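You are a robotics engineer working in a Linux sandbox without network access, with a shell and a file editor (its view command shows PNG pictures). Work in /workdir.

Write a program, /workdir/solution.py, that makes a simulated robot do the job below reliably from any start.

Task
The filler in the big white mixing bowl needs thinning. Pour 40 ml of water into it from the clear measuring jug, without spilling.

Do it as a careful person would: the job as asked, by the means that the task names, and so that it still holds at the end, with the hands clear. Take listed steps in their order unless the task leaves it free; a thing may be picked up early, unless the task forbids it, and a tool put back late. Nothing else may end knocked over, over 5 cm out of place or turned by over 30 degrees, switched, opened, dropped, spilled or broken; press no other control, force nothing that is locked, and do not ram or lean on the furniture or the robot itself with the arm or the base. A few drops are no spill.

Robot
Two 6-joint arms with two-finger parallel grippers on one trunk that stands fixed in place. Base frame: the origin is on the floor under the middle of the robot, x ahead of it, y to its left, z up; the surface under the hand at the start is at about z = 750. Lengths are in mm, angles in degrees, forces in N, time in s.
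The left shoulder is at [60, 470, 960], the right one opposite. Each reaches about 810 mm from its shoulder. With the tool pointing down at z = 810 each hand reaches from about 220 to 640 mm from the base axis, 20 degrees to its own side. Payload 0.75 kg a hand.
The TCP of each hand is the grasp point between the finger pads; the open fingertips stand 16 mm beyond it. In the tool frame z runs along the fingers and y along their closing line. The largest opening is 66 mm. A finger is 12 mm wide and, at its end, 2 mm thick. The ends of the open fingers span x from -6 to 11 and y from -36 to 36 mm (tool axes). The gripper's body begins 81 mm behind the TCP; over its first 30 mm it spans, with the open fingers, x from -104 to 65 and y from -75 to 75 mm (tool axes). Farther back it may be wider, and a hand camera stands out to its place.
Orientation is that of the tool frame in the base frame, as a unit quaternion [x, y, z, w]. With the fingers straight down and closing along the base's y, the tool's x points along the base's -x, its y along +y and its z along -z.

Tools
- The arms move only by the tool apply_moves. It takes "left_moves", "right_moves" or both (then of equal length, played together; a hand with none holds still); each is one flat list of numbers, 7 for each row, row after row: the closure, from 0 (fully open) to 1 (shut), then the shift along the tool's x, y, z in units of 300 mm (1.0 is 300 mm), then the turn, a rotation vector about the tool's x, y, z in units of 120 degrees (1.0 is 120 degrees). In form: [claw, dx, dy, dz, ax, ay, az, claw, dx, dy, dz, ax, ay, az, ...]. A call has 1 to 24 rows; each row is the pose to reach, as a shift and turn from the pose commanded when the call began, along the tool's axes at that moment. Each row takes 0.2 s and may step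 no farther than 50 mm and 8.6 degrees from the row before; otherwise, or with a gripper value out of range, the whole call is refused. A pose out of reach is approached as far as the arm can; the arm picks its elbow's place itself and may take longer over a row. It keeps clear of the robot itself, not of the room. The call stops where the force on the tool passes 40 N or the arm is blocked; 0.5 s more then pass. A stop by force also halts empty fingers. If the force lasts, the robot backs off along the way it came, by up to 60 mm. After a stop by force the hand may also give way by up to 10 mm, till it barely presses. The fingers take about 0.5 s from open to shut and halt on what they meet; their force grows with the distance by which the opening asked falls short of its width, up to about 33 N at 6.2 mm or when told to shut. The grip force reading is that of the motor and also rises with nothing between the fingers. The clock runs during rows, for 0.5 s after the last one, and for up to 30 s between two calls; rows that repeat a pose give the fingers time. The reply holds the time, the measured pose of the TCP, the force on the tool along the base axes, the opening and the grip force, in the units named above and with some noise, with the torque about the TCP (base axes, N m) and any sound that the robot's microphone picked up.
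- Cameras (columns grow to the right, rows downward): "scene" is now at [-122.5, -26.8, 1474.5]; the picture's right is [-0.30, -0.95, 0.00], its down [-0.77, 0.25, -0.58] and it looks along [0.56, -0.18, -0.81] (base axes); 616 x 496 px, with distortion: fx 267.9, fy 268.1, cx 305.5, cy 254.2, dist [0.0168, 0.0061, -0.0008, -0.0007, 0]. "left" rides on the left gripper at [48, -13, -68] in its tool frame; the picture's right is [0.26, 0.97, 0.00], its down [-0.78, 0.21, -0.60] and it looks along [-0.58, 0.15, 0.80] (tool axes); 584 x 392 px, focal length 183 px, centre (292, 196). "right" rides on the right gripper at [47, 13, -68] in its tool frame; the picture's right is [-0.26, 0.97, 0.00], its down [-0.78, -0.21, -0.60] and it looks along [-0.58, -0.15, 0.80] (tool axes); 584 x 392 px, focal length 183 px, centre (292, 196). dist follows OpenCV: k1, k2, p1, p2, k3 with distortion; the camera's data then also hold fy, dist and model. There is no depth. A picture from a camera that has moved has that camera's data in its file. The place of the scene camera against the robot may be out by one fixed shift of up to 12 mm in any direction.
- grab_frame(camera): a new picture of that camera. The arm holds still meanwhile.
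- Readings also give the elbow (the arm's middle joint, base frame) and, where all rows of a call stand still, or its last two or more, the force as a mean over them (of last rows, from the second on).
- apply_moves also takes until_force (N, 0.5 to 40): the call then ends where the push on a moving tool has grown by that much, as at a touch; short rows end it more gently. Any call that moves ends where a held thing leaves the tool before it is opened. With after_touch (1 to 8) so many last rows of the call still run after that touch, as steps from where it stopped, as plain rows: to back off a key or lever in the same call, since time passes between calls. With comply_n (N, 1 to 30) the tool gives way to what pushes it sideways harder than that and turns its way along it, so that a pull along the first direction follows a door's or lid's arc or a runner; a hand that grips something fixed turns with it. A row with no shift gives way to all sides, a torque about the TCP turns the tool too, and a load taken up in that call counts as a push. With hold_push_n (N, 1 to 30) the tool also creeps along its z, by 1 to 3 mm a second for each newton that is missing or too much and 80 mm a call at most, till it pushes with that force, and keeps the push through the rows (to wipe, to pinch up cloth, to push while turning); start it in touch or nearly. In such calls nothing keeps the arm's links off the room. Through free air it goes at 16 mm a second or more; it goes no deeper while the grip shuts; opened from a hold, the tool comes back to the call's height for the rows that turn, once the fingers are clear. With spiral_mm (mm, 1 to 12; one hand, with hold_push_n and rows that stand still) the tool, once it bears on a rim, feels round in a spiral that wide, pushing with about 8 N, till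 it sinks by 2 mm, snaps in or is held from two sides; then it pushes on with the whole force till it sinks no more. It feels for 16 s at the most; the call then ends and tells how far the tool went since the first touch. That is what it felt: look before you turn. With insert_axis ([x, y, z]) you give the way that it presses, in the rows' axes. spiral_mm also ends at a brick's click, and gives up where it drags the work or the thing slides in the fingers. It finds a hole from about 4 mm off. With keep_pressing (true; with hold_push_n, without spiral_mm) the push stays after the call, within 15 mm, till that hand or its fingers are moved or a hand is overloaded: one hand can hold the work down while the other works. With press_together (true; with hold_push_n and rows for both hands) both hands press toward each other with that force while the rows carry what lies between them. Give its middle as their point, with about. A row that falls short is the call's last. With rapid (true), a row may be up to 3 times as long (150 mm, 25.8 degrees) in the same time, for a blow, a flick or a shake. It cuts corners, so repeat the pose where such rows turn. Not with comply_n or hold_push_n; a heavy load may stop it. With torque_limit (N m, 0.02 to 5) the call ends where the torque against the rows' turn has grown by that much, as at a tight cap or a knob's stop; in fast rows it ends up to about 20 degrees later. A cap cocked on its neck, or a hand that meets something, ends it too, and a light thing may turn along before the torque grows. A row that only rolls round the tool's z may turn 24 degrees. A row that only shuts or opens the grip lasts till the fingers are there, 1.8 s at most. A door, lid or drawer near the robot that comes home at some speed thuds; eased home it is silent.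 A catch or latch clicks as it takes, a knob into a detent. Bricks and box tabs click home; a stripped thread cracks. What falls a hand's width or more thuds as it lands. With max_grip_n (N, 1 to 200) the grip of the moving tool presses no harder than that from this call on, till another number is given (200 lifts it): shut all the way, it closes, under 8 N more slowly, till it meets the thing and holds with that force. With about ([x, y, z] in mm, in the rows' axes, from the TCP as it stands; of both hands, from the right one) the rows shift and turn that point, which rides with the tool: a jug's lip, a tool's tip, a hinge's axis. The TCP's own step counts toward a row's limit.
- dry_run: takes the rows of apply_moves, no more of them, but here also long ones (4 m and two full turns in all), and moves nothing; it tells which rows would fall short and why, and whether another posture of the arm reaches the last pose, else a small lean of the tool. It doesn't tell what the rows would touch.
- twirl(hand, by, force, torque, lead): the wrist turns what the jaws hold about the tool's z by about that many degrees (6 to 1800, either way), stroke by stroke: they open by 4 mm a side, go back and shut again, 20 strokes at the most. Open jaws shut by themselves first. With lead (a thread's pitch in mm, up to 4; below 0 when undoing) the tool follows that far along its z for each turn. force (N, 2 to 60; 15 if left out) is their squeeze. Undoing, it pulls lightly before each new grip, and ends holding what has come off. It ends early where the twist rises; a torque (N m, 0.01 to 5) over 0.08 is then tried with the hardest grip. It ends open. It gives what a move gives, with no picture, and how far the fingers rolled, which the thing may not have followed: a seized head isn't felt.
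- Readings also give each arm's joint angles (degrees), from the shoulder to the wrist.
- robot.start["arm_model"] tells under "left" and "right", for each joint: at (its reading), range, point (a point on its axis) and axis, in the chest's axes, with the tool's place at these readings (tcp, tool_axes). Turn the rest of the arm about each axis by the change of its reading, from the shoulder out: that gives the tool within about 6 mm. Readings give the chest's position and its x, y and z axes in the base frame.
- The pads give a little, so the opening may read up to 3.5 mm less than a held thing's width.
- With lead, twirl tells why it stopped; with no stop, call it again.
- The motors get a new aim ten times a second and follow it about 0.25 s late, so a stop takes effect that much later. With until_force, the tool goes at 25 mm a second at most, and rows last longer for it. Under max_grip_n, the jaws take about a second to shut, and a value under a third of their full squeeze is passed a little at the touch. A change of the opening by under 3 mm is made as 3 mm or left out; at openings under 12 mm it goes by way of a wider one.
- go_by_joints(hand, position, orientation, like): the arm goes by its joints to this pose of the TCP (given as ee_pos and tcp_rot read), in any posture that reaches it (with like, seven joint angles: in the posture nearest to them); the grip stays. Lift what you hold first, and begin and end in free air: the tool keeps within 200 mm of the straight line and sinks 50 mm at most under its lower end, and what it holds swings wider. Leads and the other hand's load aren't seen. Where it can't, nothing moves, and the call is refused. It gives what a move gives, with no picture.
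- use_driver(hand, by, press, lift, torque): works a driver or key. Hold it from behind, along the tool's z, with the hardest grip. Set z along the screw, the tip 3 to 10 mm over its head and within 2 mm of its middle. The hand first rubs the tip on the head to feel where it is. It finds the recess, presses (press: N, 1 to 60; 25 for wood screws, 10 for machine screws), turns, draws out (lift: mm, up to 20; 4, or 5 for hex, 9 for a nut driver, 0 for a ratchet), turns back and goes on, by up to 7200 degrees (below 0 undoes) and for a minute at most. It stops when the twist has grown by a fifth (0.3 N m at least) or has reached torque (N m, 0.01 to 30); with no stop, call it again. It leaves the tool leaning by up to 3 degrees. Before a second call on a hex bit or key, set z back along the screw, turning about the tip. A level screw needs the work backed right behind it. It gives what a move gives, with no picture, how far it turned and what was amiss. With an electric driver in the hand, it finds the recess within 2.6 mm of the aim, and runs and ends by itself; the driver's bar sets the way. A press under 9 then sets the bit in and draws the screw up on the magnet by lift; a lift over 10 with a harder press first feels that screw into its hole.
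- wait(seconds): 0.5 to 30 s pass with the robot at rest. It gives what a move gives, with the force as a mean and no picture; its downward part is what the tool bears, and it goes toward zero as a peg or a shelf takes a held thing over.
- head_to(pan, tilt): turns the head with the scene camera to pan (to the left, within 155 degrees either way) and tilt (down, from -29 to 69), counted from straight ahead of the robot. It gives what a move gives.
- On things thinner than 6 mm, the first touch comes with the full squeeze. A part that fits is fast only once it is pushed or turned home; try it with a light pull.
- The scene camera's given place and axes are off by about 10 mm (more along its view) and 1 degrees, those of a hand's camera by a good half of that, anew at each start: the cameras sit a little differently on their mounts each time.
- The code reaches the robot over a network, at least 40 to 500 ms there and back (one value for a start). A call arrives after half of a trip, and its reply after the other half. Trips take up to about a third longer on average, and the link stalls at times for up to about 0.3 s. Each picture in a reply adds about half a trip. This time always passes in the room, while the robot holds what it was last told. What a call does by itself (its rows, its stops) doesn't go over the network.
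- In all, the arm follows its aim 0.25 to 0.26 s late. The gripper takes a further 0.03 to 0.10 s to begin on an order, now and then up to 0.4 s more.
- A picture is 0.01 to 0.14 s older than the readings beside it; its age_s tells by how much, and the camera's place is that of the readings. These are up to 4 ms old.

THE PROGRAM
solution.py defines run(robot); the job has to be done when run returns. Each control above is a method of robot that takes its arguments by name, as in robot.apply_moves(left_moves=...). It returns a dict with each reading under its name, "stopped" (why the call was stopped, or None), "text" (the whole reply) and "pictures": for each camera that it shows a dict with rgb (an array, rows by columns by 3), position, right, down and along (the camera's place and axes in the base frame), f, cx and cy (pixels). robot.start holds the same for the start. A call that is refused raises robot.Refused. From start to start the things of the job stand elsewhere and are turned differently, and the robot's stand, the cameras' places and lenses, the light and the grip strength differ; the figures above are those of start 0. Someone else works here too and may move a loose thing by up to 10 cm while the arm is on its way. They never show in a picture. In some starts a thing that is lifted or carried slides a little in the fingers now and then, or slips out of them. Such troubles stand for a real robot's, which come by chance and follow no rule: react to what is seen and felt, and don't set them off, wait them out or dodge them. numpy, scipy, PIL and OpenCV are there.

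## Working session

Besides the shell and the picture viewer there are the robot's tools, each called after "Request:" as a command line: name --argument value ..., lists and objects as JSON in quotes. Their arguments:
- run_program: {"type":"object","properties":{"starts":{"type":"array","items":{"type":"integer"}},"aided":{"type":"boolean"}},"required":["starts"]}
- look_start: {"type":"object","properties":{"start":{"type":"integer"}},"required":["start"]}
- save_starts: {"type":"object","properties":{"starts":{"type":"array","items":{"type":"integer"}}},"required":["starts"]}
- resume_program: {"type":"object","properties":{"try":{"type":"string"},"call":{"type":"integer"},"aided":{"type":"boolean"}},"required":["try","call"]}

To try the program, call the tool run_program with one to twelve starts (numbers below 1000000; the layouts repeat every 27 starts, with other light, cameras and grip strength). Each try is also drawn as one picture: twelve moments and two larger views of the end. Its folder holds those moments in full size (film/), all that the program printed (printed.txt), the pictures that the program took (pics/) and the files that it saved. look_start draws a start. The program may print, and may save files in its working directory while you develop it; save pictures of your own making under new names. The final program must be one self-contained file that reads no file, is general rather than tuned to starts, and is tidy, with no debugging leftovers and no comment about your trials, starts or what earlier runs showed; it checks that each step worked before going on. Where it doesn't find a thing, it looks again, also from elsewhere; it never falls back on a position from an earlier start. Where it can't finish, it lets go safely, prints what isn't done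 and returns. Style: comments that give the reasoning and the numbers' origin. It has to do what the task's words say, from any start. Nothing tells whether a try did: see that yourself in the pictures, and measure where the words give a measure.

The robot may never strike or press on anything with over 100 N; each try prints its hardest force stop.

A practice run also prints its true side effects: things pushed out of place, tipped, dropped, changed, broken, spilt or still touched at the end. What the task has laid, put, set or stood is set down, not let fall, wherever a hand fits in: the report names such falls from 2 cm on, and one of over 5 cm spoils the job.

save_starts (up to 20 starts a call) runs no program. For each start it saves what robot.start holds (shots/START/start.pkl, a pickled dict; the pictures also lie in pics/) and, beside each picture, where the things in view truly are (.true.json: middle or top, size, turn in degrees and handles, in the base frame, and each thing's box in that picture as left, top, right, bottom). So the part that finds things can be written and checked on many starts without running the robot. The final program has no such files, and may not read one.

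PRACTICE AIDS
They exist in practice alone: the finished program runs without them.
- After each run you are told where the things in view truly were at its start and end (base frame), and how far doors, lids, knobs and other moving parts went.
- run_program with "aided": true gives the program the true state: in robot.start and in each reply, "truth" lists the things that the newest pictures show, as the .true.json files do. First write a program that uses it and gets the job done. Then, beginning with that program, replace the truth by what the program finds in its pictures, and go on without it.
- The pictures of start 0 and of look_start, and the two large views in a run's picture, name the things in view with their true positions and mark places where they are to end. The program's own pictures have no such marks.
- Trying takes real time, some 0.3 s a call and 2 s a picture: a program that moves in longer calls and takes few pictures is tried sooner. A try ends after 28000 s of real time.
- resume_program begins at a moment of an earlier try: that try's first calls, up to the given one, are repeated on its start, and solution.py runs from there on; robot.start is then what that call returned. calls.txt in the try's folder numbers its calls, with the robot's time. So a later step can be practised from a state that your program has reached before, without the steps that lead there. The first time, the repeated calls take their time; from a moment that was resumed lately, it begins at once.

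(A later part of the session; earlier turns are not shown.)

```bash
cd /workdir && wc -l dev/*.py && cat dev/vis.py
```

```text
   28 dev/an.py
  101 dev/base.py
   11 dev/crop.py
   32 dev/debug.py
   35 dev/dv.py
   25 dev/e1.py
   40 dev/e2.py
   27 dev/e3.py
   22 dev/e4.py
   30 dev/e5.py
   17 dev/e6.py
   34 dev/e7.py
   16 dev/e8.py
   16 dev/f1.py
   15 dev/f2.py
   17 dev/g1.py
   53 dev/g2.py
   54 dev/geo.py
    7 dev/h1.py
   24 dev/h2.py
    9 dev/h3.py
   13 dev/h4.py
   14 dev/h5.py
   42 dev/h6.py
   13 dev/i1.py
    7 dev/i2.py
   12 dev/i3.py
  263 dev/job.py
   23 dev/mock.py
   10 dev/mont.py
   11 dev/mont2.py
    7 dev/mt.py
   34 dev/paths.py
   17 dev/summ.py
   18 dev/t1.py
   27 dev/t2.py
    8 dev/t3.py
    7 dev/t4.py
   16 dev/t5.py
    8 dev/t6.py
    8 dev/t7.py
  384 dev/vis.py
   28 dev/x1.py
   43 dev/x2.py
   47 dev/x3.py
   33 dev/x4.py
   15 dev/zoom.py
 1721 total
import cv2
import numpy as np
from scipy.spatial.transform import Rotation

UP = np.array([0.0, 0.0, 1.0])
TABLE = 750.0


def unit(v):
    v = np.asarray(v, float)
    return v / np.linalg.norm(v, axis=-1, keepdims=True)


def level_dir(degrees):
    a = np.radians(degrees)
    return np.stack([np.cos(a), np.sin(a), 0 * a], -1)


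def heading(v):
    return np.degrees(np.arctan2(v[1], v[0]))


def turn(vector):
    """Rotation matrix (or matrices) of a rotation vector in degrees."""
    return Rotation.from_rotvec(vector, degrees=True).as_matrix()


def turn_vector(matrix):
    return Rotation.from_matrix(matrix).as_rotvec(degrees=True)


def smooth(image, sigma):
    return cv2.GaussianBlur(image, (0, 0), sigma) if sigma else image


def sample(image, uv):
    return cv2.remap(image, uv.astype(np.float32), None, cv2.INTER_LINEAR, borderValue=0)


# name: (channel, slope per pixel that counts half, does the sign matter)
CUES = {"finger": ("plain", 0.03, True), "dark": ("table", 0.012, True), "line": ("light", 0.015, False),
        "blue": ("blue", 0.005, True), "bright": ("light", 0.015, True), "tint": ("blue", 0.005, False), "red": ("red", 0.05, True)}


class Picture:
    def __init__(self, data, gap=5):
        left, _, right = np.linalg.svd([data["right"], data["down"], data["along"]])
        self.axes = left @ right
        self.eye = np.array(data["position"], float)
        self.focal = np.array([data["f"], data.get("fy", data["f"])])
        self.centre = np.array([data["cx"], data["cy"]]) - 0.5
        self.dist = data.get("dist", [0, 0])[:2]
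        self.rgb = data["rgb"]
        red, green, blue = cv2.split(np.log(smooth(data["rgb"].astype(np.float32), 0.7) + 10))
        light = (red + green + blue) / 3
        disc = cv2.getStructuringElement(cv2.MORPH_ELLIPSE, (gap, gap))
        table = cv2.morphologyEx(light, cv2.MORPH_CLOSE, disc)
        redness = red - green
        self.lit = cv2.erode((table > np.percentile(table, 92) - 0.75).astype(np.float32), np.ones((gap, gap)))
        self.channels = {"plain": np.exp(light - np.percentile(light, 92)), "light": light, "table": table, "blue": smooth(green - blue, 0.7),
                         "red": smooth(redness, 0.4) - cv2.morphologyEx(smooth(redness, 1.0), cv2.MORPH_OPEN, np.ones((7, 7)))}
        self.maps = {}

    def project(self, points):
        local = (points - self.eye) @ self.axes.T
        xy = local[..., :2] / np.maximum(local[..., 2:], 5)
        if any(self.dist):
            r2 = np.minimum((xy ** 2).sum(-1, keepdims=True), 3)
            xy = xy * (1 + self.dist[0] * r2 + self.dist[1] * r2 ** 2)
        return xy * self.focal + self.centre

    def slope(self, cue):
        if cue not in self.maps:
            channel = self.channels[CUES[cue][0]]
            if cue == "red":
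                self.maps[cue] = channel - smooth(channel, 3)
            else:
                slope = np.dstack([cv2.Scharr(channel, -1, 1, 0), cv2.Scharr(channel, -1, 0, 1)]) / 32
                self.maps[cue] = slope * self.lit[..., None] if cue == "dark" else slope
        return self.maps[cue]

    def harmonics(self, cue, blur):
        if (cue, blur) not in self.maps:
            _, half, signed = CUES[cue]
            if blur:
                maps = [(k, smooth(m, blur) * max(1, blur)) for k, m in self.harmonics(cue, 0)]
            elif cue == "red":
                red = self.channels["red"].clip(0) ** 2
                red = red / (cv2.dilate(red, np.ones((3, 3))) + half ** 2)
                maps = [(0, np.dstack([red - smooth(red, 8), 0 * red]))]
            else:
                slope = self.slope(cue)
                size = np.hypot(slope[..., 0], slope[..., 1])
                angle = np.arctan2(slope[..., 1], slope[..., 0])
                strength = size ** 2 / (cv2.dilate(size, np.ones((3, 3))) ** 2 + half ** 2)
                maps = [(k, np.dstack([np.cos(k * angle), np.sin(k * angle)]) * (w * strength)[..., None])
                        for k, w in zip((1, 3, 5) if signed else (2, 4, 6), (0.45, 0.35, 0.2))]
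            self.maps[cue, blur] = maps
        return self.maps[cue, blur]


class Outline:
    """Short strokes: where they are, how they run, and what should be seen there."""

    def __init__(self):
        self.points, self.runs = np.zeros((0, 3)), np.zeros((0, 3))
        self.cues, self.parts, self.weights = np.zeros(0, "U8"), np.zeros(0, "U8"), np.zeros(0)

    def add(self, part, line, cue, weight=1.0):
        line = np.asarray(line, float)
        n = len(line) - 1
        self.points = np.vstack([self.points, (line[1:] + line[:-1]) / 2])
        self.runs = np.vstack([self.runs, np.diff(line, axis=0)])
        self.cues = np.append(self.cues, [cue] * n)
        self.parts = np.append(self.parts, [part] * n)
        self.weights = np.append(self.weights, np.full(n, weight))


def normals(picture, model, state, outline):
    """Picture places of the strokes, and their unit normals toward the brighter (bluer) side."""
    uv = picture.project(model.place(state[None], outline, outline.points))[0]
    ahead = picture.project(model.place(state[None], outline, outline.points + 0.1 * outline.runs))[0]
    run = unit(ahead - uv + 1e-9)
    return uv, np.column_stack([-run[:, 1], run[:, 0]])


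def support(picture, model, states, outline, blur, normal):
    """How well each stroke is borne out (-1 to 1), for each state."""
    uv = picture.project(model.place(states, outline, outline.points))
    angle = np.arctan2(normal[..., 1], normal[..., 0])
    result = np.zeros(uv.shape[:2])
    for cue in set(outline.cues):
        own = outline.cues == cue
        for k, image in picture.harmonics(cue, blur):
            value = sample(image, uv[:, own])
            result[:, own] += value[..., 0] * np.cos(k * angle[..., own]) + value[..., 1] * np.sin(k * angle[..., own])
    return result


def score(picture, model, state, blur=0.7):
    outline = model.outline(picture, state)
    found = support(picture, model, state[None], outline, blur, normals(picture, model, state, outline)[1])[0]
    return float(found @ outline.weights), {str(part): round(float(found[outline.parts == part].mean()),2) for part in sorted(set(outline.parts))}


def search(picture, model, state, spread, rng, blurs=(4, 4, 4, 3, 3, 2, 2, 2, 1.3, 1.3, 1.3, 0.7, 0.7, 0.7), count=500):
    """Cross-entropy search: draw states, keep the best, draw again around those, on ever sharper maps."""
    weight = np.linalg.inv(model.prior)
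    for blur in blurs:
        outline = model.outline(picture, state)
        states = rng.multivariate_normal(state, spread, count, method="cholesky")
        away = states - model.expected
        scores = support(picture, model, states, outline, blur, normals(picture, model, state, outline)[1]) @ outline.weights
        scores -= 0.5 * ((away @ weight) * away).sum(1)
        best = states[np.argsort(-scores)[:count // 12]]
        spread = 0.3 * spread + 0.7 * (best - state).T @ (best - state) / len(best)
        state = best.mean(0)
    return state


def edge_offsets(picture, outline, uv, normal, reach):
    """Distance along each stroke's normal to the nearest fitting edge, and how clear that edge is (0 to 1)."""
    steps = np.arange(-3 * reach, 3 * reach + 0.1, 0.2)
    run = np.column_stack([normal[:, 1], -normal[:, 0]])
    offset, clear = np.zeros(len(uv)), np.zeros(len(uv))
    for cue in set(outline.cues):
        own = outline.cues == cue
        _, half, signed = CUES[cue]
        places = uv[own, None] + steps[:, None] * normal[own, None]
        value = np.mean([sample(picture.slope(cue), places + s * run[own, None]) for s in (-1.5, 0, 1.5)], 0)
        if cue != "red":
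            across = (value * normal[own, None]).sum(-1)
            value = (across if signed else np.abs(across)) * across ** 2 / ((value ** 2).sum(-1) + 1e-12)
        strength = value.clip(0) / (np.abs(value) + half)
        peak = (value[:, 1:-1] > value[:, :-2]) & (value[:, 1:-1] >= value[:, 2:])
        merit = peak * strength[:, 1:-1] * np.exp(-0.5 * (steps[1:-1] / reach) ** 2)
        row, best = np.arange(own.sum()), merit.argmax(1) + 1
        before, at, after = (value[row, best + k] for k in (-1, 0, 1))
        offset[own] = steps[best] + 0.1 * (after - before) / np.maximum(2 * at - before - after, 1e-9)
        clear[own] = (merit.max(1) > 0) * strength[row, best] ** 2
    return offset * (clear > 0), clear


def refine(picture, model, state, reaches=(2, 1.5, 1.2, 1, 1, 1)):
    """Robust least squares on the strokes' distances to the edges; gives the state and its covariance."""
    weight = np.linalg.inv(model.prior)
    nudge = 0.01 * np.sqrt(np.diag(model.prior))
    for reach in reaches:
        outline = model.outline(picture, state)
        uv, normal = normals(picture, model, state, outline)
        offset, clear = edge_offsets(picture, outline, uv, normal, reach)
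        moved = picture.project(model.place(state + np.diag(nudge), outline, outline.points))
        jacobian = ((moved - uv) * normal).sum(-1).T / nudge
        change = np.zeros(len(state))
        for _ in range(4):
            miss = offset - jacobian @ change
            trust = outline.weights * clear / (1 + (miss / (0.5 * reach)) ** 2) ** 2 / 0.6 ** 2
            information = jacobian.T @ (trust[:, None] * jacobian) + weight
            change = np.linalg.solve(information, jacobian.T @ (trust * offset) - weight @ (state - model.expected))
        state = state + change
    return state, np.linalg.inv(information)


# Outline of one open fingertip as the hand camera sees it, in the tool frame; the other is its mirror image.
FINGERTIP = np.array([(13.3, 44.6, -8), (9, 33, 15.6), (-1.5, 33, 15.6), (-8.5, 34.6, -8)])


class Fingers:
    """State: how far the camera truly sits from its stated place (3, camera axes) and how it is turned (3)."""

    def __init__(self, picture, tcp, tool, opening=66.0):
        self.picture, self.tcp, self.tool, self.opening = picture, tcp, tool, opening
        self.expected = np.zeros(6)
        self.prior = np.diag([4, 4, 9, 0.5, 0.5, 0.5]) ** 2

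    def outline(self, picture, state):
        outline = Outline()
        for corners in (FINGERTIP.copy(), FINGERTIP[::-1] * [1, -1, 1]):
            corners[:, 1] -= np.sign(corners[:, 1]) * (66 - self.opening) / 2
            for start, end, pieces in zip(corners, corners[1:], (12, 4, 12)):
                outline.add("finger", np.linspace(start, end, pieces + 1) @ self.tool.T + self.tcp, "finger")
        return outline

    def place(self, states, outline, points):
        eye, axes = self.picture.eye, self.picture.axes
        local = (points - eye) @ axes.T - states[:, None, :3]
        return local @ turn(states[:, 3:]) @ axes + eye


SH = dict(r0=49.35, r1=59.2, wall=2.15, floor=4.0, rb=47.3, rc=48.6, zc=0.4, sp=10.5, spw=24.5, a0=66.3, a1=83.9, b1=75.8,
          z1=20.5, z2=36.4, z3=51.9, z4=66.7, z5=80.8, z6=94.5, z7=107.7, z8=120.6, ha=5.6, hb=11.5, hp=2.55,
          hx0=-60., hz0=130.4, hx1=-72., hz1=130.8, hx2=-81.5, hz2=130., hx3=-91.5, hz3=123.5, hx4=-95., hz4=113., hx5=-94.3, hz5=100., hx6=-91.4, hz6=32., tail=25.3)
HEIGHT = 145.0
PIVOT = np.array([0, 0, 60.0])


def radius(z):
    return SH["r0"] + (SH["r1"] - SH["r0"]) * z / HEIGHT


def on_wall(angle, z, inset=0.0):
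    angle, z = np.broadcast_arrays(angle, z)
    return level_dir(angle) * (radius(z) - inset)[:, None] + z[:, None] * UP


def spout(angle):
    w = np.clip(1 - np.abs((angle + 180) % 360 - 180) / SH["spw"], 0, 1)
    return SH["sp"] * w * w * (3 - 2 * w)


def resample(corners, pieces):
    corners = np.asarray(corners, float)
    return np.vstack([np.linspace(a, b, n, endpoint=False) for a, b, n in zip(corners, corners[1:], pieces)] + [corners[-1:]])


class Jug:
    """State: place of PIVOT (3), turn from the expected axes (3), water level on the axis, its slope in degrees (2)."""

    def __init__(self, picture, base, axes, level, spread, looks, camera_turn=0.0):
        self.axes, self.looks = axes, looks
        self.expected = np.r_[base + axes @ PIVOT, 0, 0, 0, level, 0, 0]
        lever = np.zeros((9, 3))
        lever[:3] = np.cross(np.eye(3), self.expected[:3] - picture.eye).T * np.radians(1)
        lever[3:6] = np.eye(3)
        self.prior = np.diag(spread) ** 2 + camera_turn ** 2 * lever @ lever.T

    def pose(self, state):
        axes = turn(state[3:6]) @ self.axes
        return state[:3] - axes @ PIVOT, axes

    def place(self, states, outline, points):
        afloat = np.char.startswith(outline.parts, "water")
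        local = np.repeat((points - PIVOT)[None], len(states), 0)
        local[:, afloat, 2] += states[:, 6:7] + np.tan(np.radians(states[:, 7:9])) @ points[afloat, :2].T
        return local @ (turn(states[:, 3:6]) @ self.axes).transpose(0, 2, 1) + states[:, None, :3]

    def outline(self, picture, state):
        base, axes = self.pose(state)
        eye = (picture.eye - base) @ axes
        facing = heading(eye)
        half = np.degrees(np.arccos(np.clip(radius(eye[2]) / np.hypot(*eye[:2]), -0.9, 0.95)))
        near = facing + np.linspace(-half, half, 25)
        far = facing + np.linspace(half, 360 - half, 31)
        whole = np.r_[near, far[1:]]
        z = np.linspace(4, 140, 21)
        surface = state[6] + radius(state[6]) * level_dir(whole)[:, :2] @ np.tan(np.radians(state[7:9]))
        water = on_wall(whole, surface, SH["wall"]) * [1, 1, 0]
        rim = on_wall(whole, HEIGHT, -spout(whole))
        lines = {"side": [on_wall(facing + half, z), on_wall(facing - half, z[::-1])],
                 "water1": [water[:25]], "water2": [water[24:]],
                 "floor": [level_dir(near) * SH["rb"] + SH["floor"] * UP],
                 "base": [level_dir(near) * SH["rc"] + SH["zc"] * UP],
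                 "rim1": [rim[:25][::-1]], "rim2": [rim[24:]]}
        beak = np.linspace(-24, 24, 9)
        lines["spout"] = [on_wall(beak, HEIGHT, -spout(beak))]
        path = resample([(SH[f"hx{i}"], 0, SH[f"hz{i}"]) for i in range(7)], (2, 2, 2, 2, 2, 10))
        run = unit(np.gradient(path, axis=0))
        out = np.cross(run, [0, 1, 0])
        side = unit(np.cross(run, eye - path))
        u, v, p = SH["ha"] * (side * out).sum(1), SH["hb"] * side[:, 1], SH["hp"]
        q = p / (p - 1)
        size = (np.abs(u) ** q + np.abs(v) ** q) ** (1 / q)
        bulge = (SH["ha"] * np.sign(u) * np.abs(u / size) ** (q - 1))[:, None] * out
        bulge[:, 1] += SH["hb"] * np.sign(v) * np.abs(v / size) ** (q - 1)
        tip = path[-1] + run[-1] * (SH["hz6"] - SH["tail"])
        lines["handle"] = [path + bulge, (path - bulge)[::-1],
                           [path[-1] + bulge[-1], tip + 0.6 * bulge[-1], tip - 0.6 * bulge[-1], path[-1] - bulge[-1]]]
        marks = [SH[f"z{i}"] for i in range(1, 9)]
        lines["ticks"] = [on_wall(np.linspace(SH["a0"], SH["a1" if i % 2 else "b1"], 7 if i % 2 else 4), z) for i, z in enumerate(marks)]
        lines["figures"] = [on_wall(np.linspace(88, 104, 5), z) for z in marks[1::2]]
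        outline = Outline()
        for part, cue, weight in self.looks:
            for line in lines[part]:
                outline.add(part, line, cue, weight)
        return outline


ABOVE = [("side", "dark", 1), ("water1", "dark", 0.7), ("water2", "dark", 1), ("base", "dark", 1), ("rim1", "dark", 0.5), ("rim2", "dark", 0.5)]
FACING = [("handle", "dark", 1), ("spout", "line", 1), ("ticks", "red", 0.5), ("figures", "red", 1)]


def calibrated(data, mount):
    picture = Picture(data)
    picture.eye = picture.eye + mount[:3] @ picture.axes
    picture.axes = turn(mount[3:]).T @ picture.axes
    return picture


BESIDE = [("side", "dark", 1), ("water1", "line", 0.5), ("water2", "line", 0.5), ("water1", "blue", 0.5), ("floor", "line", 0.5),
          ("handle", "dark", 1.5), ("handle", "line", 1), ("ticks", "red", 0.5), ("figures", "red", 0.5)]
HELD = [("side", "dark", 0.5), ("water1", "blue", 1), ("water2", "blue", 0.7), ("water2", "line", 0.3), ("floor", "line", 0.5), ("floor", "tint", 0.5),
        ("ticks", "red", 1)]


class Bowl:
    """State: the middle of the rim (3)."""

    def __init__(self, middle, spread):
        self.expected = np.array(middle, float)
        self.prior = np.diag(spread) ** 2

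    def outline(self, picture, state):
        ring = level_dir(np.linspace(0, 360, 49))
        outline = Outline()
        for cue in ("bright", "blue"):
            outline.add("outer", BW[0] * ring[::-1] - BW[2] * UP, cue)
            outline.add("inner", BW[1] * ring, cue)
        return outline

    def place(self, states, outline, points):
        return points + states[:, None]


BW = [122.5, 107., 1.]


def scan(picture, standing, middle, reach, tile=60, blur=1.3):
    """Places on the table around middle, best first, where the model standing(place) fits the picture."""
    def square(half, step):
        ticks = np.arange(-half, half + 1, step)
        return np.stack(np.meshgrid(ticks, ticks), -1).reshape(-1, 2)

    found, grid = [], square(tile / 2, 4)
    for place in middle[:2] + square(reach, tile):
        model = standing(place)
        outline = model.outline(picture, model.expected)
        states = np.tile(model.expected, (len(grid), 1))
        states[:, :2] += grid
        scores = support(picture, model, states, outline, blur, normals(picture, model, model.expected, outline)[1]) @ outline.weights
        found.append((scores.max(), tuple(states[scores.argmax(), :2])))
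    return [(merit, np.array(place)) for merit, place in sorted(found, reverse=True)]


class Fit:
    """The best of a few searches for a model in a picture."""

    def __init__(self, picture, model, rng, widest=8, tries=2):
        blurs = [b for b in (8, 8, 6, 6, 4, 4, 4, 3, 3, 2, 2, 2, 1.3, 1.3, 1.3, 0.7, 0.7) if b <= widest]
        self.model, self.merit = model, -np.inf
        for _ in range(tries):
            state, spread = refine(picture, model, search(picture, model, model.expected, model.prior, rng, blurs))
            merit, parts = score(picture, model, state)
            if merit > self.merit:
                self.state, self.spread, self.merit, self.parts = state, spread, merit, parts
```

```bash
cd /workdir && cat dev/job.py && cat dev/debug.py dev/x1.py
```

```text
WRIST = 199.8
SHOULDER = np.array([60.0, -470.0, 960.0])
CAMERA = {"left": np.array([47.5, -12.7, -67.3]), "right": np.array([47.5, 12.6, -68.2])}
DOWN = np.diag([-1.0, 1.0, -1.0])
PARK = {"left": np.array([330.0, 380.0, 1090.0]), "right": np.array([330.0, -420.0, 1090.0])}
BAR = np.array([-94.0, 0.0, 103.0])
LIP = np.array([69.5, 0.0, 145.0])
RIM = 831.0


class Trouble(Exception):
    """A step did not work."""


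class Blocked(Trouble):
    """A move was stopped."""


def frame(z, x):
    z = unit(z)
    x = unit(x - z * (x @ z))
    return np.column_stack([x, np.cross(z, x), z])


def wrist(tcp, tool):
    return tcp - WRIST * tool[:, 2]


def jug_axes(spout, tilt=0.0):
    return turn(spout * UP) @ turn([0, tilt, 0])


def lean(axes):
    return np.degrees(np.arccos(np.clip(axes[2, 2], -1, 1)))


class Arm:
    def __init__(self, robot, side):
        self.robot, self.side, self.claw = robot, side, 0.0
        self.note(robot.start)
        self.let_be()

    def note(self, reply):
        self.tcp = np.array(reply[self.side + "_ee_pos"], float)
        self.tool = Rotation.from_quat(reply[self.side + "_tcp_rot"]).as_matrix()
        self.opening = reply[self.side + "_gripper_width"]
        self.force = np.array(reply[self.side + "_wrist_force"], float)
        self.time = reply["time"]

    def let_be(self):
        self.aim_tcp, self.aim_tool = self.tcp, self.tool
        self.droop, self.twist = np.zeros(3), np.eye(3)

    def rest(self, seconds):
        self.note(self.robot.wait(seconds=seconds))

    def play(self, poses, **options):
        for first in range(0, len(poses), 24):
            rows = []
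            for tcp, tool in poses[first:first + 24]:
                rows += [self.claw, *(tcp - self.aim_tcp) @ self.aim_tool / 300, *turn_vector(self.aim_tool.T @ tool) / 120]
            reply = self.robot.apply_moves(**{self.side + "_moves": [float(v) for v in rows]}, **options)
            self.note(reply)
            self.aim_tcp, self.aim_tool = tcp, tool
            if reply["stopped"]:
                self.let_be()
                raise Blocked(f"the {self.side} arm was stopped: {reply['stopped']}")

    def glide(self, centre, tool, step, swing, hold=1, **options):
        start, change = wrist(self.aim_tcp, self.aim_tool), turn_vector(tool @ self.aim_tool.T)
        count = int(max(np.linalg.norm(centre - start) / step, np.linalg.norm(change) / swing)) + 1
        poses = []
        for part in np.linspace(0, 1, count + 1)[1:]:
            axes = turn(part * change) @ self.aim_tool
            poses.append((start + part * (centre - start) + WRIST * axes[:, 2], axes))
        self.play(poses + poses[-1:] * hold, **options)

    def go(self, tcp, tool, step=15, swing=3, rounds=2, within=4):
        centre = wrist(tcp, tool)
        self.glide(centre + self.droop, self.twist @ tool, step, swing)
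        for _ in range(rounds):
            if np.linalg.norm(tcp - self.tcp) < within and np.linalg.norm(turn_vector(tool @ self.tool.T)) < within / 4:
                break
            self.droop = self.droop + 0.8 * (centre - wrist(self.tcp, self.tool))
            self.twist = turn(0.8 * turn_vector(tool @ self.tool.T)) @ self.twist
            self.glide(centre + self.droop, self.twist @ tool, 5, 1)

    def set_jaws(self, opening):
        self.claw = 1 - opening / 66
        self.play([(self.aim_tcp, self.aim_tool)] * 3)

    def look_from(self, target, bearing, elevation, distance, off=14, **pace):
        away = turn(bearing * UP) @ turn([0, -elevation, 0])[:, 0]
        tool = frame(-away, -UP) @ turn([0, off, 0])
        self.go(target + distance * away - tool @ CAMERA[self.side], tool, **pace)

    def park(self):
        self.go(PARK[self.side], DOWN, step=30, swing=5, rounds=0)


INHAND = BESIDE + [("water1", "blue", 0.5), ("water2", "blue", 0.5)]
GAUGE = HELD + [("figures", "red", 1), ("rim1", "line", .5), ("rim2", "line", .5), ("base", "dark", .5)]


class Job:
    def __init__(self, robot):
        self.robot, self.rng = robot, np.random.default_rng(0)
        self.left, self.right = Arm(robot, "left"), Arm(robot, "right")
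        self.mount, self.level = np.zeros(6), 35.0

    def picture(self, camera):
        data = self.robot.grab_frame(camera=camera)["pictures"][camera]
        if camera == "right":
            return calibrated(data, self.mount)
        return Picture(data, gap=3 if camera == "scene" else 5)

    def spot_bowl(self, picture, middle, reach):
        place = scan(picture, lambda place: Bowl([*place, RIM], [5, 5, 1]), middle, reach)[0][1]
        start = np.r_[place, RIM]
        model = Bowl(start, np.full(3, 4.0))
        model.prior += np.outer(start - picture.eye, start - picture.eye) * 0.04 ** 2
        return Fit(picture, model, self.rng, widest=2)

    def survey(self):
        self.left.park()
        self.right.park()
        self.robot.head_to(pan=-4, tilt=50)
        picture = self.picture("scene")
        self.bowl = self.spot_bowl(picture, np.array([600.0, -80.0]), 300).state
        found = scan(picture, lambda place: Jug(picture, np.r_[place, TABLE], np.eye(3), 35, np.ones(9), ABOVE), np.array([400.0, -50.0]), 300)
        return found[0][1]

    def overview(self, place):
        arm = self.right
        arm.look_from(np.r_[place, TABLE + 70], 200, 55, 290, off=17, step=30, swing=5, rounds=1, within=10)
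        picture = self.picture("right")
        fingers = Fit(picture, Fingers(picture, arm.tcp, arm.tool, arm.opening), self.rng)
        self.mount = self.mount + fingers.state
        picture.eye = picture.eye + fingers.state[:3] @ picture.axes
        picture.axes = turn(fingers.state[3:]).T @ picture.axes
        place = scan(picture, lambda place: Jug(picture, np.r_[place, TABLE], np.eye(3), 35, np.ones(9), ABOVE), place, 120, blur=3)[0][1]
        body = Fit(picture, Jug(picture, np.r_[place, TABLE], np.eye(3), 35, [8, 8, 5, .3, .3, .1, 8, .05, .05], ABOVE, 2.0), self.rng, widest=6)
        base, axes = body.model.pose(body.state)
        spread = [2, 2, 2, .3, .3, 3, 2, .05, .05]
        turned = [Jug(picture, base, axes @ jug_axes(a), body.state[6], spread, FACING) for a in range(0, 360, 3)]
        merits = [score(picture, model, model.expected, 1.3)[0] for model in turned]
        self.merits = merits
        axes = turned[np.argmax(merits)].axes
        return Fit(picture, Jug(picture, base, axes, body.state[6], spread, ABOVE + FACING, 0.5), self.rng, widest=3)

    def plan_grip(self, base, spout):
        handle = base + jug_axes(spout) @ BAR
        self.side = 1 if level_dir(spout + 90) @ (handle - SHOULDER) > 0 else -1
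        c, s = np.cos(np.radians(28)), np.sin(np.radians(28))
        self.hand_axes = frame(np.array([0, self.side * c, -s]), -UP)
        self.hand_place = BAR + 14 * self.hand_axes[:, 2]

    def hand(self, base, axes, back=0.0):
        tool = axes @ self.hand_axes
        return base + axes @ self.hand_place - back * tool[:, 2], tool

    def jug(self):
        axes = self.right.tool @ self.hand_axes.T
        return self.right.tcp - axes @ self.hand_place, axes

    def take(self, seen):
        arm = self.right
        base, axes = seen.model.pose(seen.state)
        self.level = seen.state[6]
        self.plan_grip(base, heading(axes[:, 0]))
        axes = jug_axes(heading(axes[:, 0]))
        base = np.r_[base[:2], TABLE]
        arm.claw = 1 - 30 / 66
        tcp, tool = self.hand(base + 110 * UP, axes, 90)
        arm.go(tcp, tool @ turn([0, 35, 0]), step=25, swing=5, rounds=0)
        spread, wobble = [10, 10, 10, .3, .3, 3, 3, .05, .05], 2.5
        for back in (125, 55, 55, 55):
            arm.go(*self.hand(base, axes, back), step=12, rounds=3, within=3)
            picture = self.picture("right")
            seen = Fit(picture, Jug(picture, base, axes, self.level, spread, BESIDE, wobble), self.rng)
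            base, axes = seen.model.pose(seen.state)
            spread, wobble = [3, 3, 3, .5, .5, 1, 1, .05, .05], 0.5
            if back == 55 and np.linalg.norm(self.hand(base, axes, back)[0] - arm.tcp) < 4:
                break
        arm.go(*self.hand(base, axes, 25), step=8, rounds=1, within=4)
        arm.go(*self.hand(base, axes), step=8, rounds=2, within=3)
        arm.set_jaws(0)
        self.home = base, axes
        self.home_droop = arm.droop
        self.hand_axes, self.hand_place = axes.T @ arm.tool, (arm.tcp - base) @ axes

    def carry(self, base, axes, **pace):
        self.right.go(*self.hand(base, axes), **pace)

    def swing_over(self, base, axes):
        """Where the hand must pass from one side of the forearm to the other, it does so high and far out."""
        here, there = (self.right.tcp, self.right.tool), self.hand(base, axes)
        outward = [(wrist(*pose) - SHOULDER) * [1, 1, 0] for pose in (here, there)]
        if np.cross(outward[0], here[1][:, 2])[2] * np.cross(outward[1], there[1][:, 2])[2] < 0:
            bearing = heading(outward[0] + outward[1])
            tool = jug_axes(bearing - 90 * self.side) @ self.hand_axes
            self.right.go(SHOULDER + 470 * level_dir(bearing) + 175 * UP + WRIST * tool[:, 2], tool, rounds=0)
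        self.carry(base, axes, rounds=0)

    def station(self):
        if self.side > 0:
            return np.array([420.0, 20.0, 885.0]), jug_axes(-8, -6), 85
        return np.array([470.0, -110.0, 885.0]), jug_axes(100, -6), 150

    def lift(self):
        base, axes = self.home
        self.carry(base + 30 * UP, axes, step=6, rounds=1, within=8)
        self.carry(base + 140 * UP, axes, rounds=1, within=10)
        self.swing_over(*self.station()[:2])

    def gauge(self):
        base, axes, bearing = self.station()
        self.carry(base, axes)
        self.left.look_from(base + 25 * UP, bearing, 33, 250, step=30, swing=5, rounds=1, within=8)
        self.right.rest(2)
        self.picture("right")
        picture = self.picture("left")
        axes = jug_axes(heading(axes[:, 0]))
        seen = Fit(picture, Jug(picture, self.right.tcp - axes @ self.hand_place, axes, self.level, [12, 12, 12, 3, 3, 4, 3, 3, 3], GAUGE, 3), self.rng, tries=4)
        fits = [seen]
        for aside, elevation in ((-14, 30), (14, 30), (0, 36)):
            base, axes = seen.model.pose(seen.state)
            self.left.look_from(base + 33 * UP, bearing + aside, elevation, 195, rounds=1, within=6)
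            picture = self.picture("left")
            seen = Fit(picture, Jug(picture, base, axes, seen.state[6], [4, 4, 4, 1, 1, 1.5, 2, 2, 2], GAUGE, 1), self.rng, widest=6)
            fits.append(seen)
        self.left.look_from(base + 35 * UP, bearing, 35, 290, rounds=0)
        self.level = np.median([f.state[6] for f in fits])
        return fits

    def pour_pose(self, tilt, rise=0.0):
        """The wrist stays where it brings the lip over the bowl at 65 degrees."""
        outward = heading(self.bowl - SHOULDER)
        axes = jug_axes(outward - 70 * self.side, 65)
        centre = wrist(*self.hand(np.r_[self.bowl[:2], RIM + 90] - axes @ LIP, axes))
        reach = np.sqrt(545 ** 2 - (centre[2] + 20 - SHOULDER[2]) ** 2)
        self.short = max(np.linalg.norm((centre - SHOULDER)[:2]) - reach, 0)
        tool = jug_axes(outward - 70 * self.side, tilt) @ self.hand_axes
        return centre - self.short * level_dir(outward) + rise * UP + WRIST * tool[:, 2], tool

    def put_back(self):
        arm = self.right
        self.left.park()
        base, axes = self.home
        hanging = axes @ turn([0, -4, 0])
        base = base + (axes - hanging) @ BAR
        self.swing_over(base + 140 * UP, hanging)
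        self.carry(base + 90 * UP, hanging, rounds=2)
        self.carry(base + 40 * UP, hanging, step=10, rounds=0)
        try:
            arm.glide(wrist(arm.aim_tcp, arm.aim_tool) - 90 * UP, arm.aim_tool, 6, 3, 0, until_force=7)
        except Blocked:
            pass
        arm.set_jaws(30)
        arm.go(arm.tcp - 60 * arm.tool[:, 2], arm.tool, step=8, rounds=0)
        arm.go(arm.tcp - 60 * arm.tool[:, 2] + 40 * UP, arm.tool, step=15, rounds=0)


import pickle, sys, traceback
np.set_printoptions(precision=1, suppress=True, linewidth=200)
LOG = {"pics": [], "calls": [], "fits": [], "notes": []}
class Spy:
    def __init__(s, robot): s.robot = robot; s.start = robot.start; s.Refused = robot.Refused; s.last = robot.start
    def __getattr__(s, name):
        def call(**kw):
            r = getattr(s.robot, name)(**kw)
            if name == "grab_frame":
                c = kw["camera"]; d = dict(r["pictures"][c]); d["rgb"] = cv2.imencode(".png", d["rgb"])[1]
                LOG["pics"].append((c, d, dict(s.last, truth=r.get("truth"), call=len(LOG["calls"]))))
            else:
                s.last = {k: v for k, v in r.items() if k not in ("pictures", "truth")}
            LOG["calls"].append((name, sys._getframe(1).f_code.co_name, {k: v for k, v in r.items() if k not in ("pictures", "truth")}))
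            return r
        return call
_init = Fit.__init__
def _fit(s, picture, model, *a, **k):
    _init(s, picture, model, *a, **k)
    d = dict(kind=type(model).__name__, where=sys._getframe(1).f_code.co_name, pic=len(LOG["pics"]) - 1, eye=picture.eye.copy(), cam=picture.axes.copy(), state=s.state, spread=s.spread, merit=s.merit, parts=s.parts,
             model={k: v for k, v in vars(model).items() if k != "picture"})
    LOG["fits"].append(d)
Fit.__init__ = _fit
def note(*a): LOG["notes"].append((len(LOG["calls"]), len(LOG["pics"]), a))
def logged(f):
    def run(robot):
        try: f(Spy(robot))
        except Exception: print([(f.name, f.lineno) for f in traceback.extract_tb(sys.exc_info()[2])][1:], repr(sys.exc_info()[1])[:150])
        finally: pickle.dump(LOG, open("log.pkl", "wb"))
    return run

def experiment(robot):
    job = Job(robot); arm = job.right
    job.take(job.overview(job.survey())); note("grip", job.side, arm.opening, job.hand_place, job.hand_axes, job.home); job.picture("right")
    job.lift(); job.gauge()
    def tilt(): return lean(job.jug()[1])
    z = np.linspace(3.67, 145, 200); r = 47.84 + 10.03 * z / 145
    def held(t, lip=62):
        t = np.radians(t); c = np.clip(((z - 145) / np.tan(t) + lip) / r, -1, 1)
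        return np.trapezoid(r * r * (np.arccos(c) - c * np.sqrt(1 - c * c)), z) / 1000
    def vol(h): return np.pi * ((47.84 + 10.03 * h / 145) ** 3 - (47.84 + 10.03 * 3.67 / 145) ** 3) / (3 * 10.03 / 145) / 1000
    for over, dwell in DIPS:
        ts = np.arange(50, 80, .05); onset = ts[np.argmin([abs(held(t) - vol(job.level)) for t in ts])]
        arm.go(*job.pour_pose(15, 40), rounds=1, within=10); arm.go(*job.pour_pose(45, 30), rounds=0); arm.go(*job.pour_pose(onset - 10), swing=2, rounds=2, within=6)
        job.spot_bowl(job.picture("scene"), job.bowl, 120); job.picture("right")
        centre, axis = wrist(arm.aim_tcp, arm.aim_tool), job.jug()[1][:, 1]
        for t in (onset - 7.5, onset - 5.5):
            arm.glide(centre, turn(axis * (t - tilt())) @ arm.aim_tool, 5, 0.7, 3)
        job.picture("right"); arm.rest(0.5); t0, a0 = arm.time, tilt()
        arm.glide(centre, turn(axis * (onset + over - tilt())) @ arm.aim_tool, 5, 0.7, 1); t1, a1 = arm.time, tilt()
        job.picture("right"); arm.rest(dwell); t2, a2 = arm.time, tilt()
        arm.glide(centre, turn(axis * -10) @ arm.aim_tool, 5, 1.5, 0); t3, a3 = arm.time, tilt()
        note("dip", onset, over, (t0, t1, t2, t3), (a0, a1, a2, a3), job.short)
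        arm.go(*job.pour_pose(50, 35), swing=2, rounds=2, within=12); arm.go(*job.pour_pose(15, 40), rounds=0)
        job.gauge()
    job.put_back(); job.picture("right"); note("end")
DIPS = [(-3, 3), (-1.5, 3), (0, 3), (0, 0.5), (-1.5, 8)]
run = logged(experiment)
```

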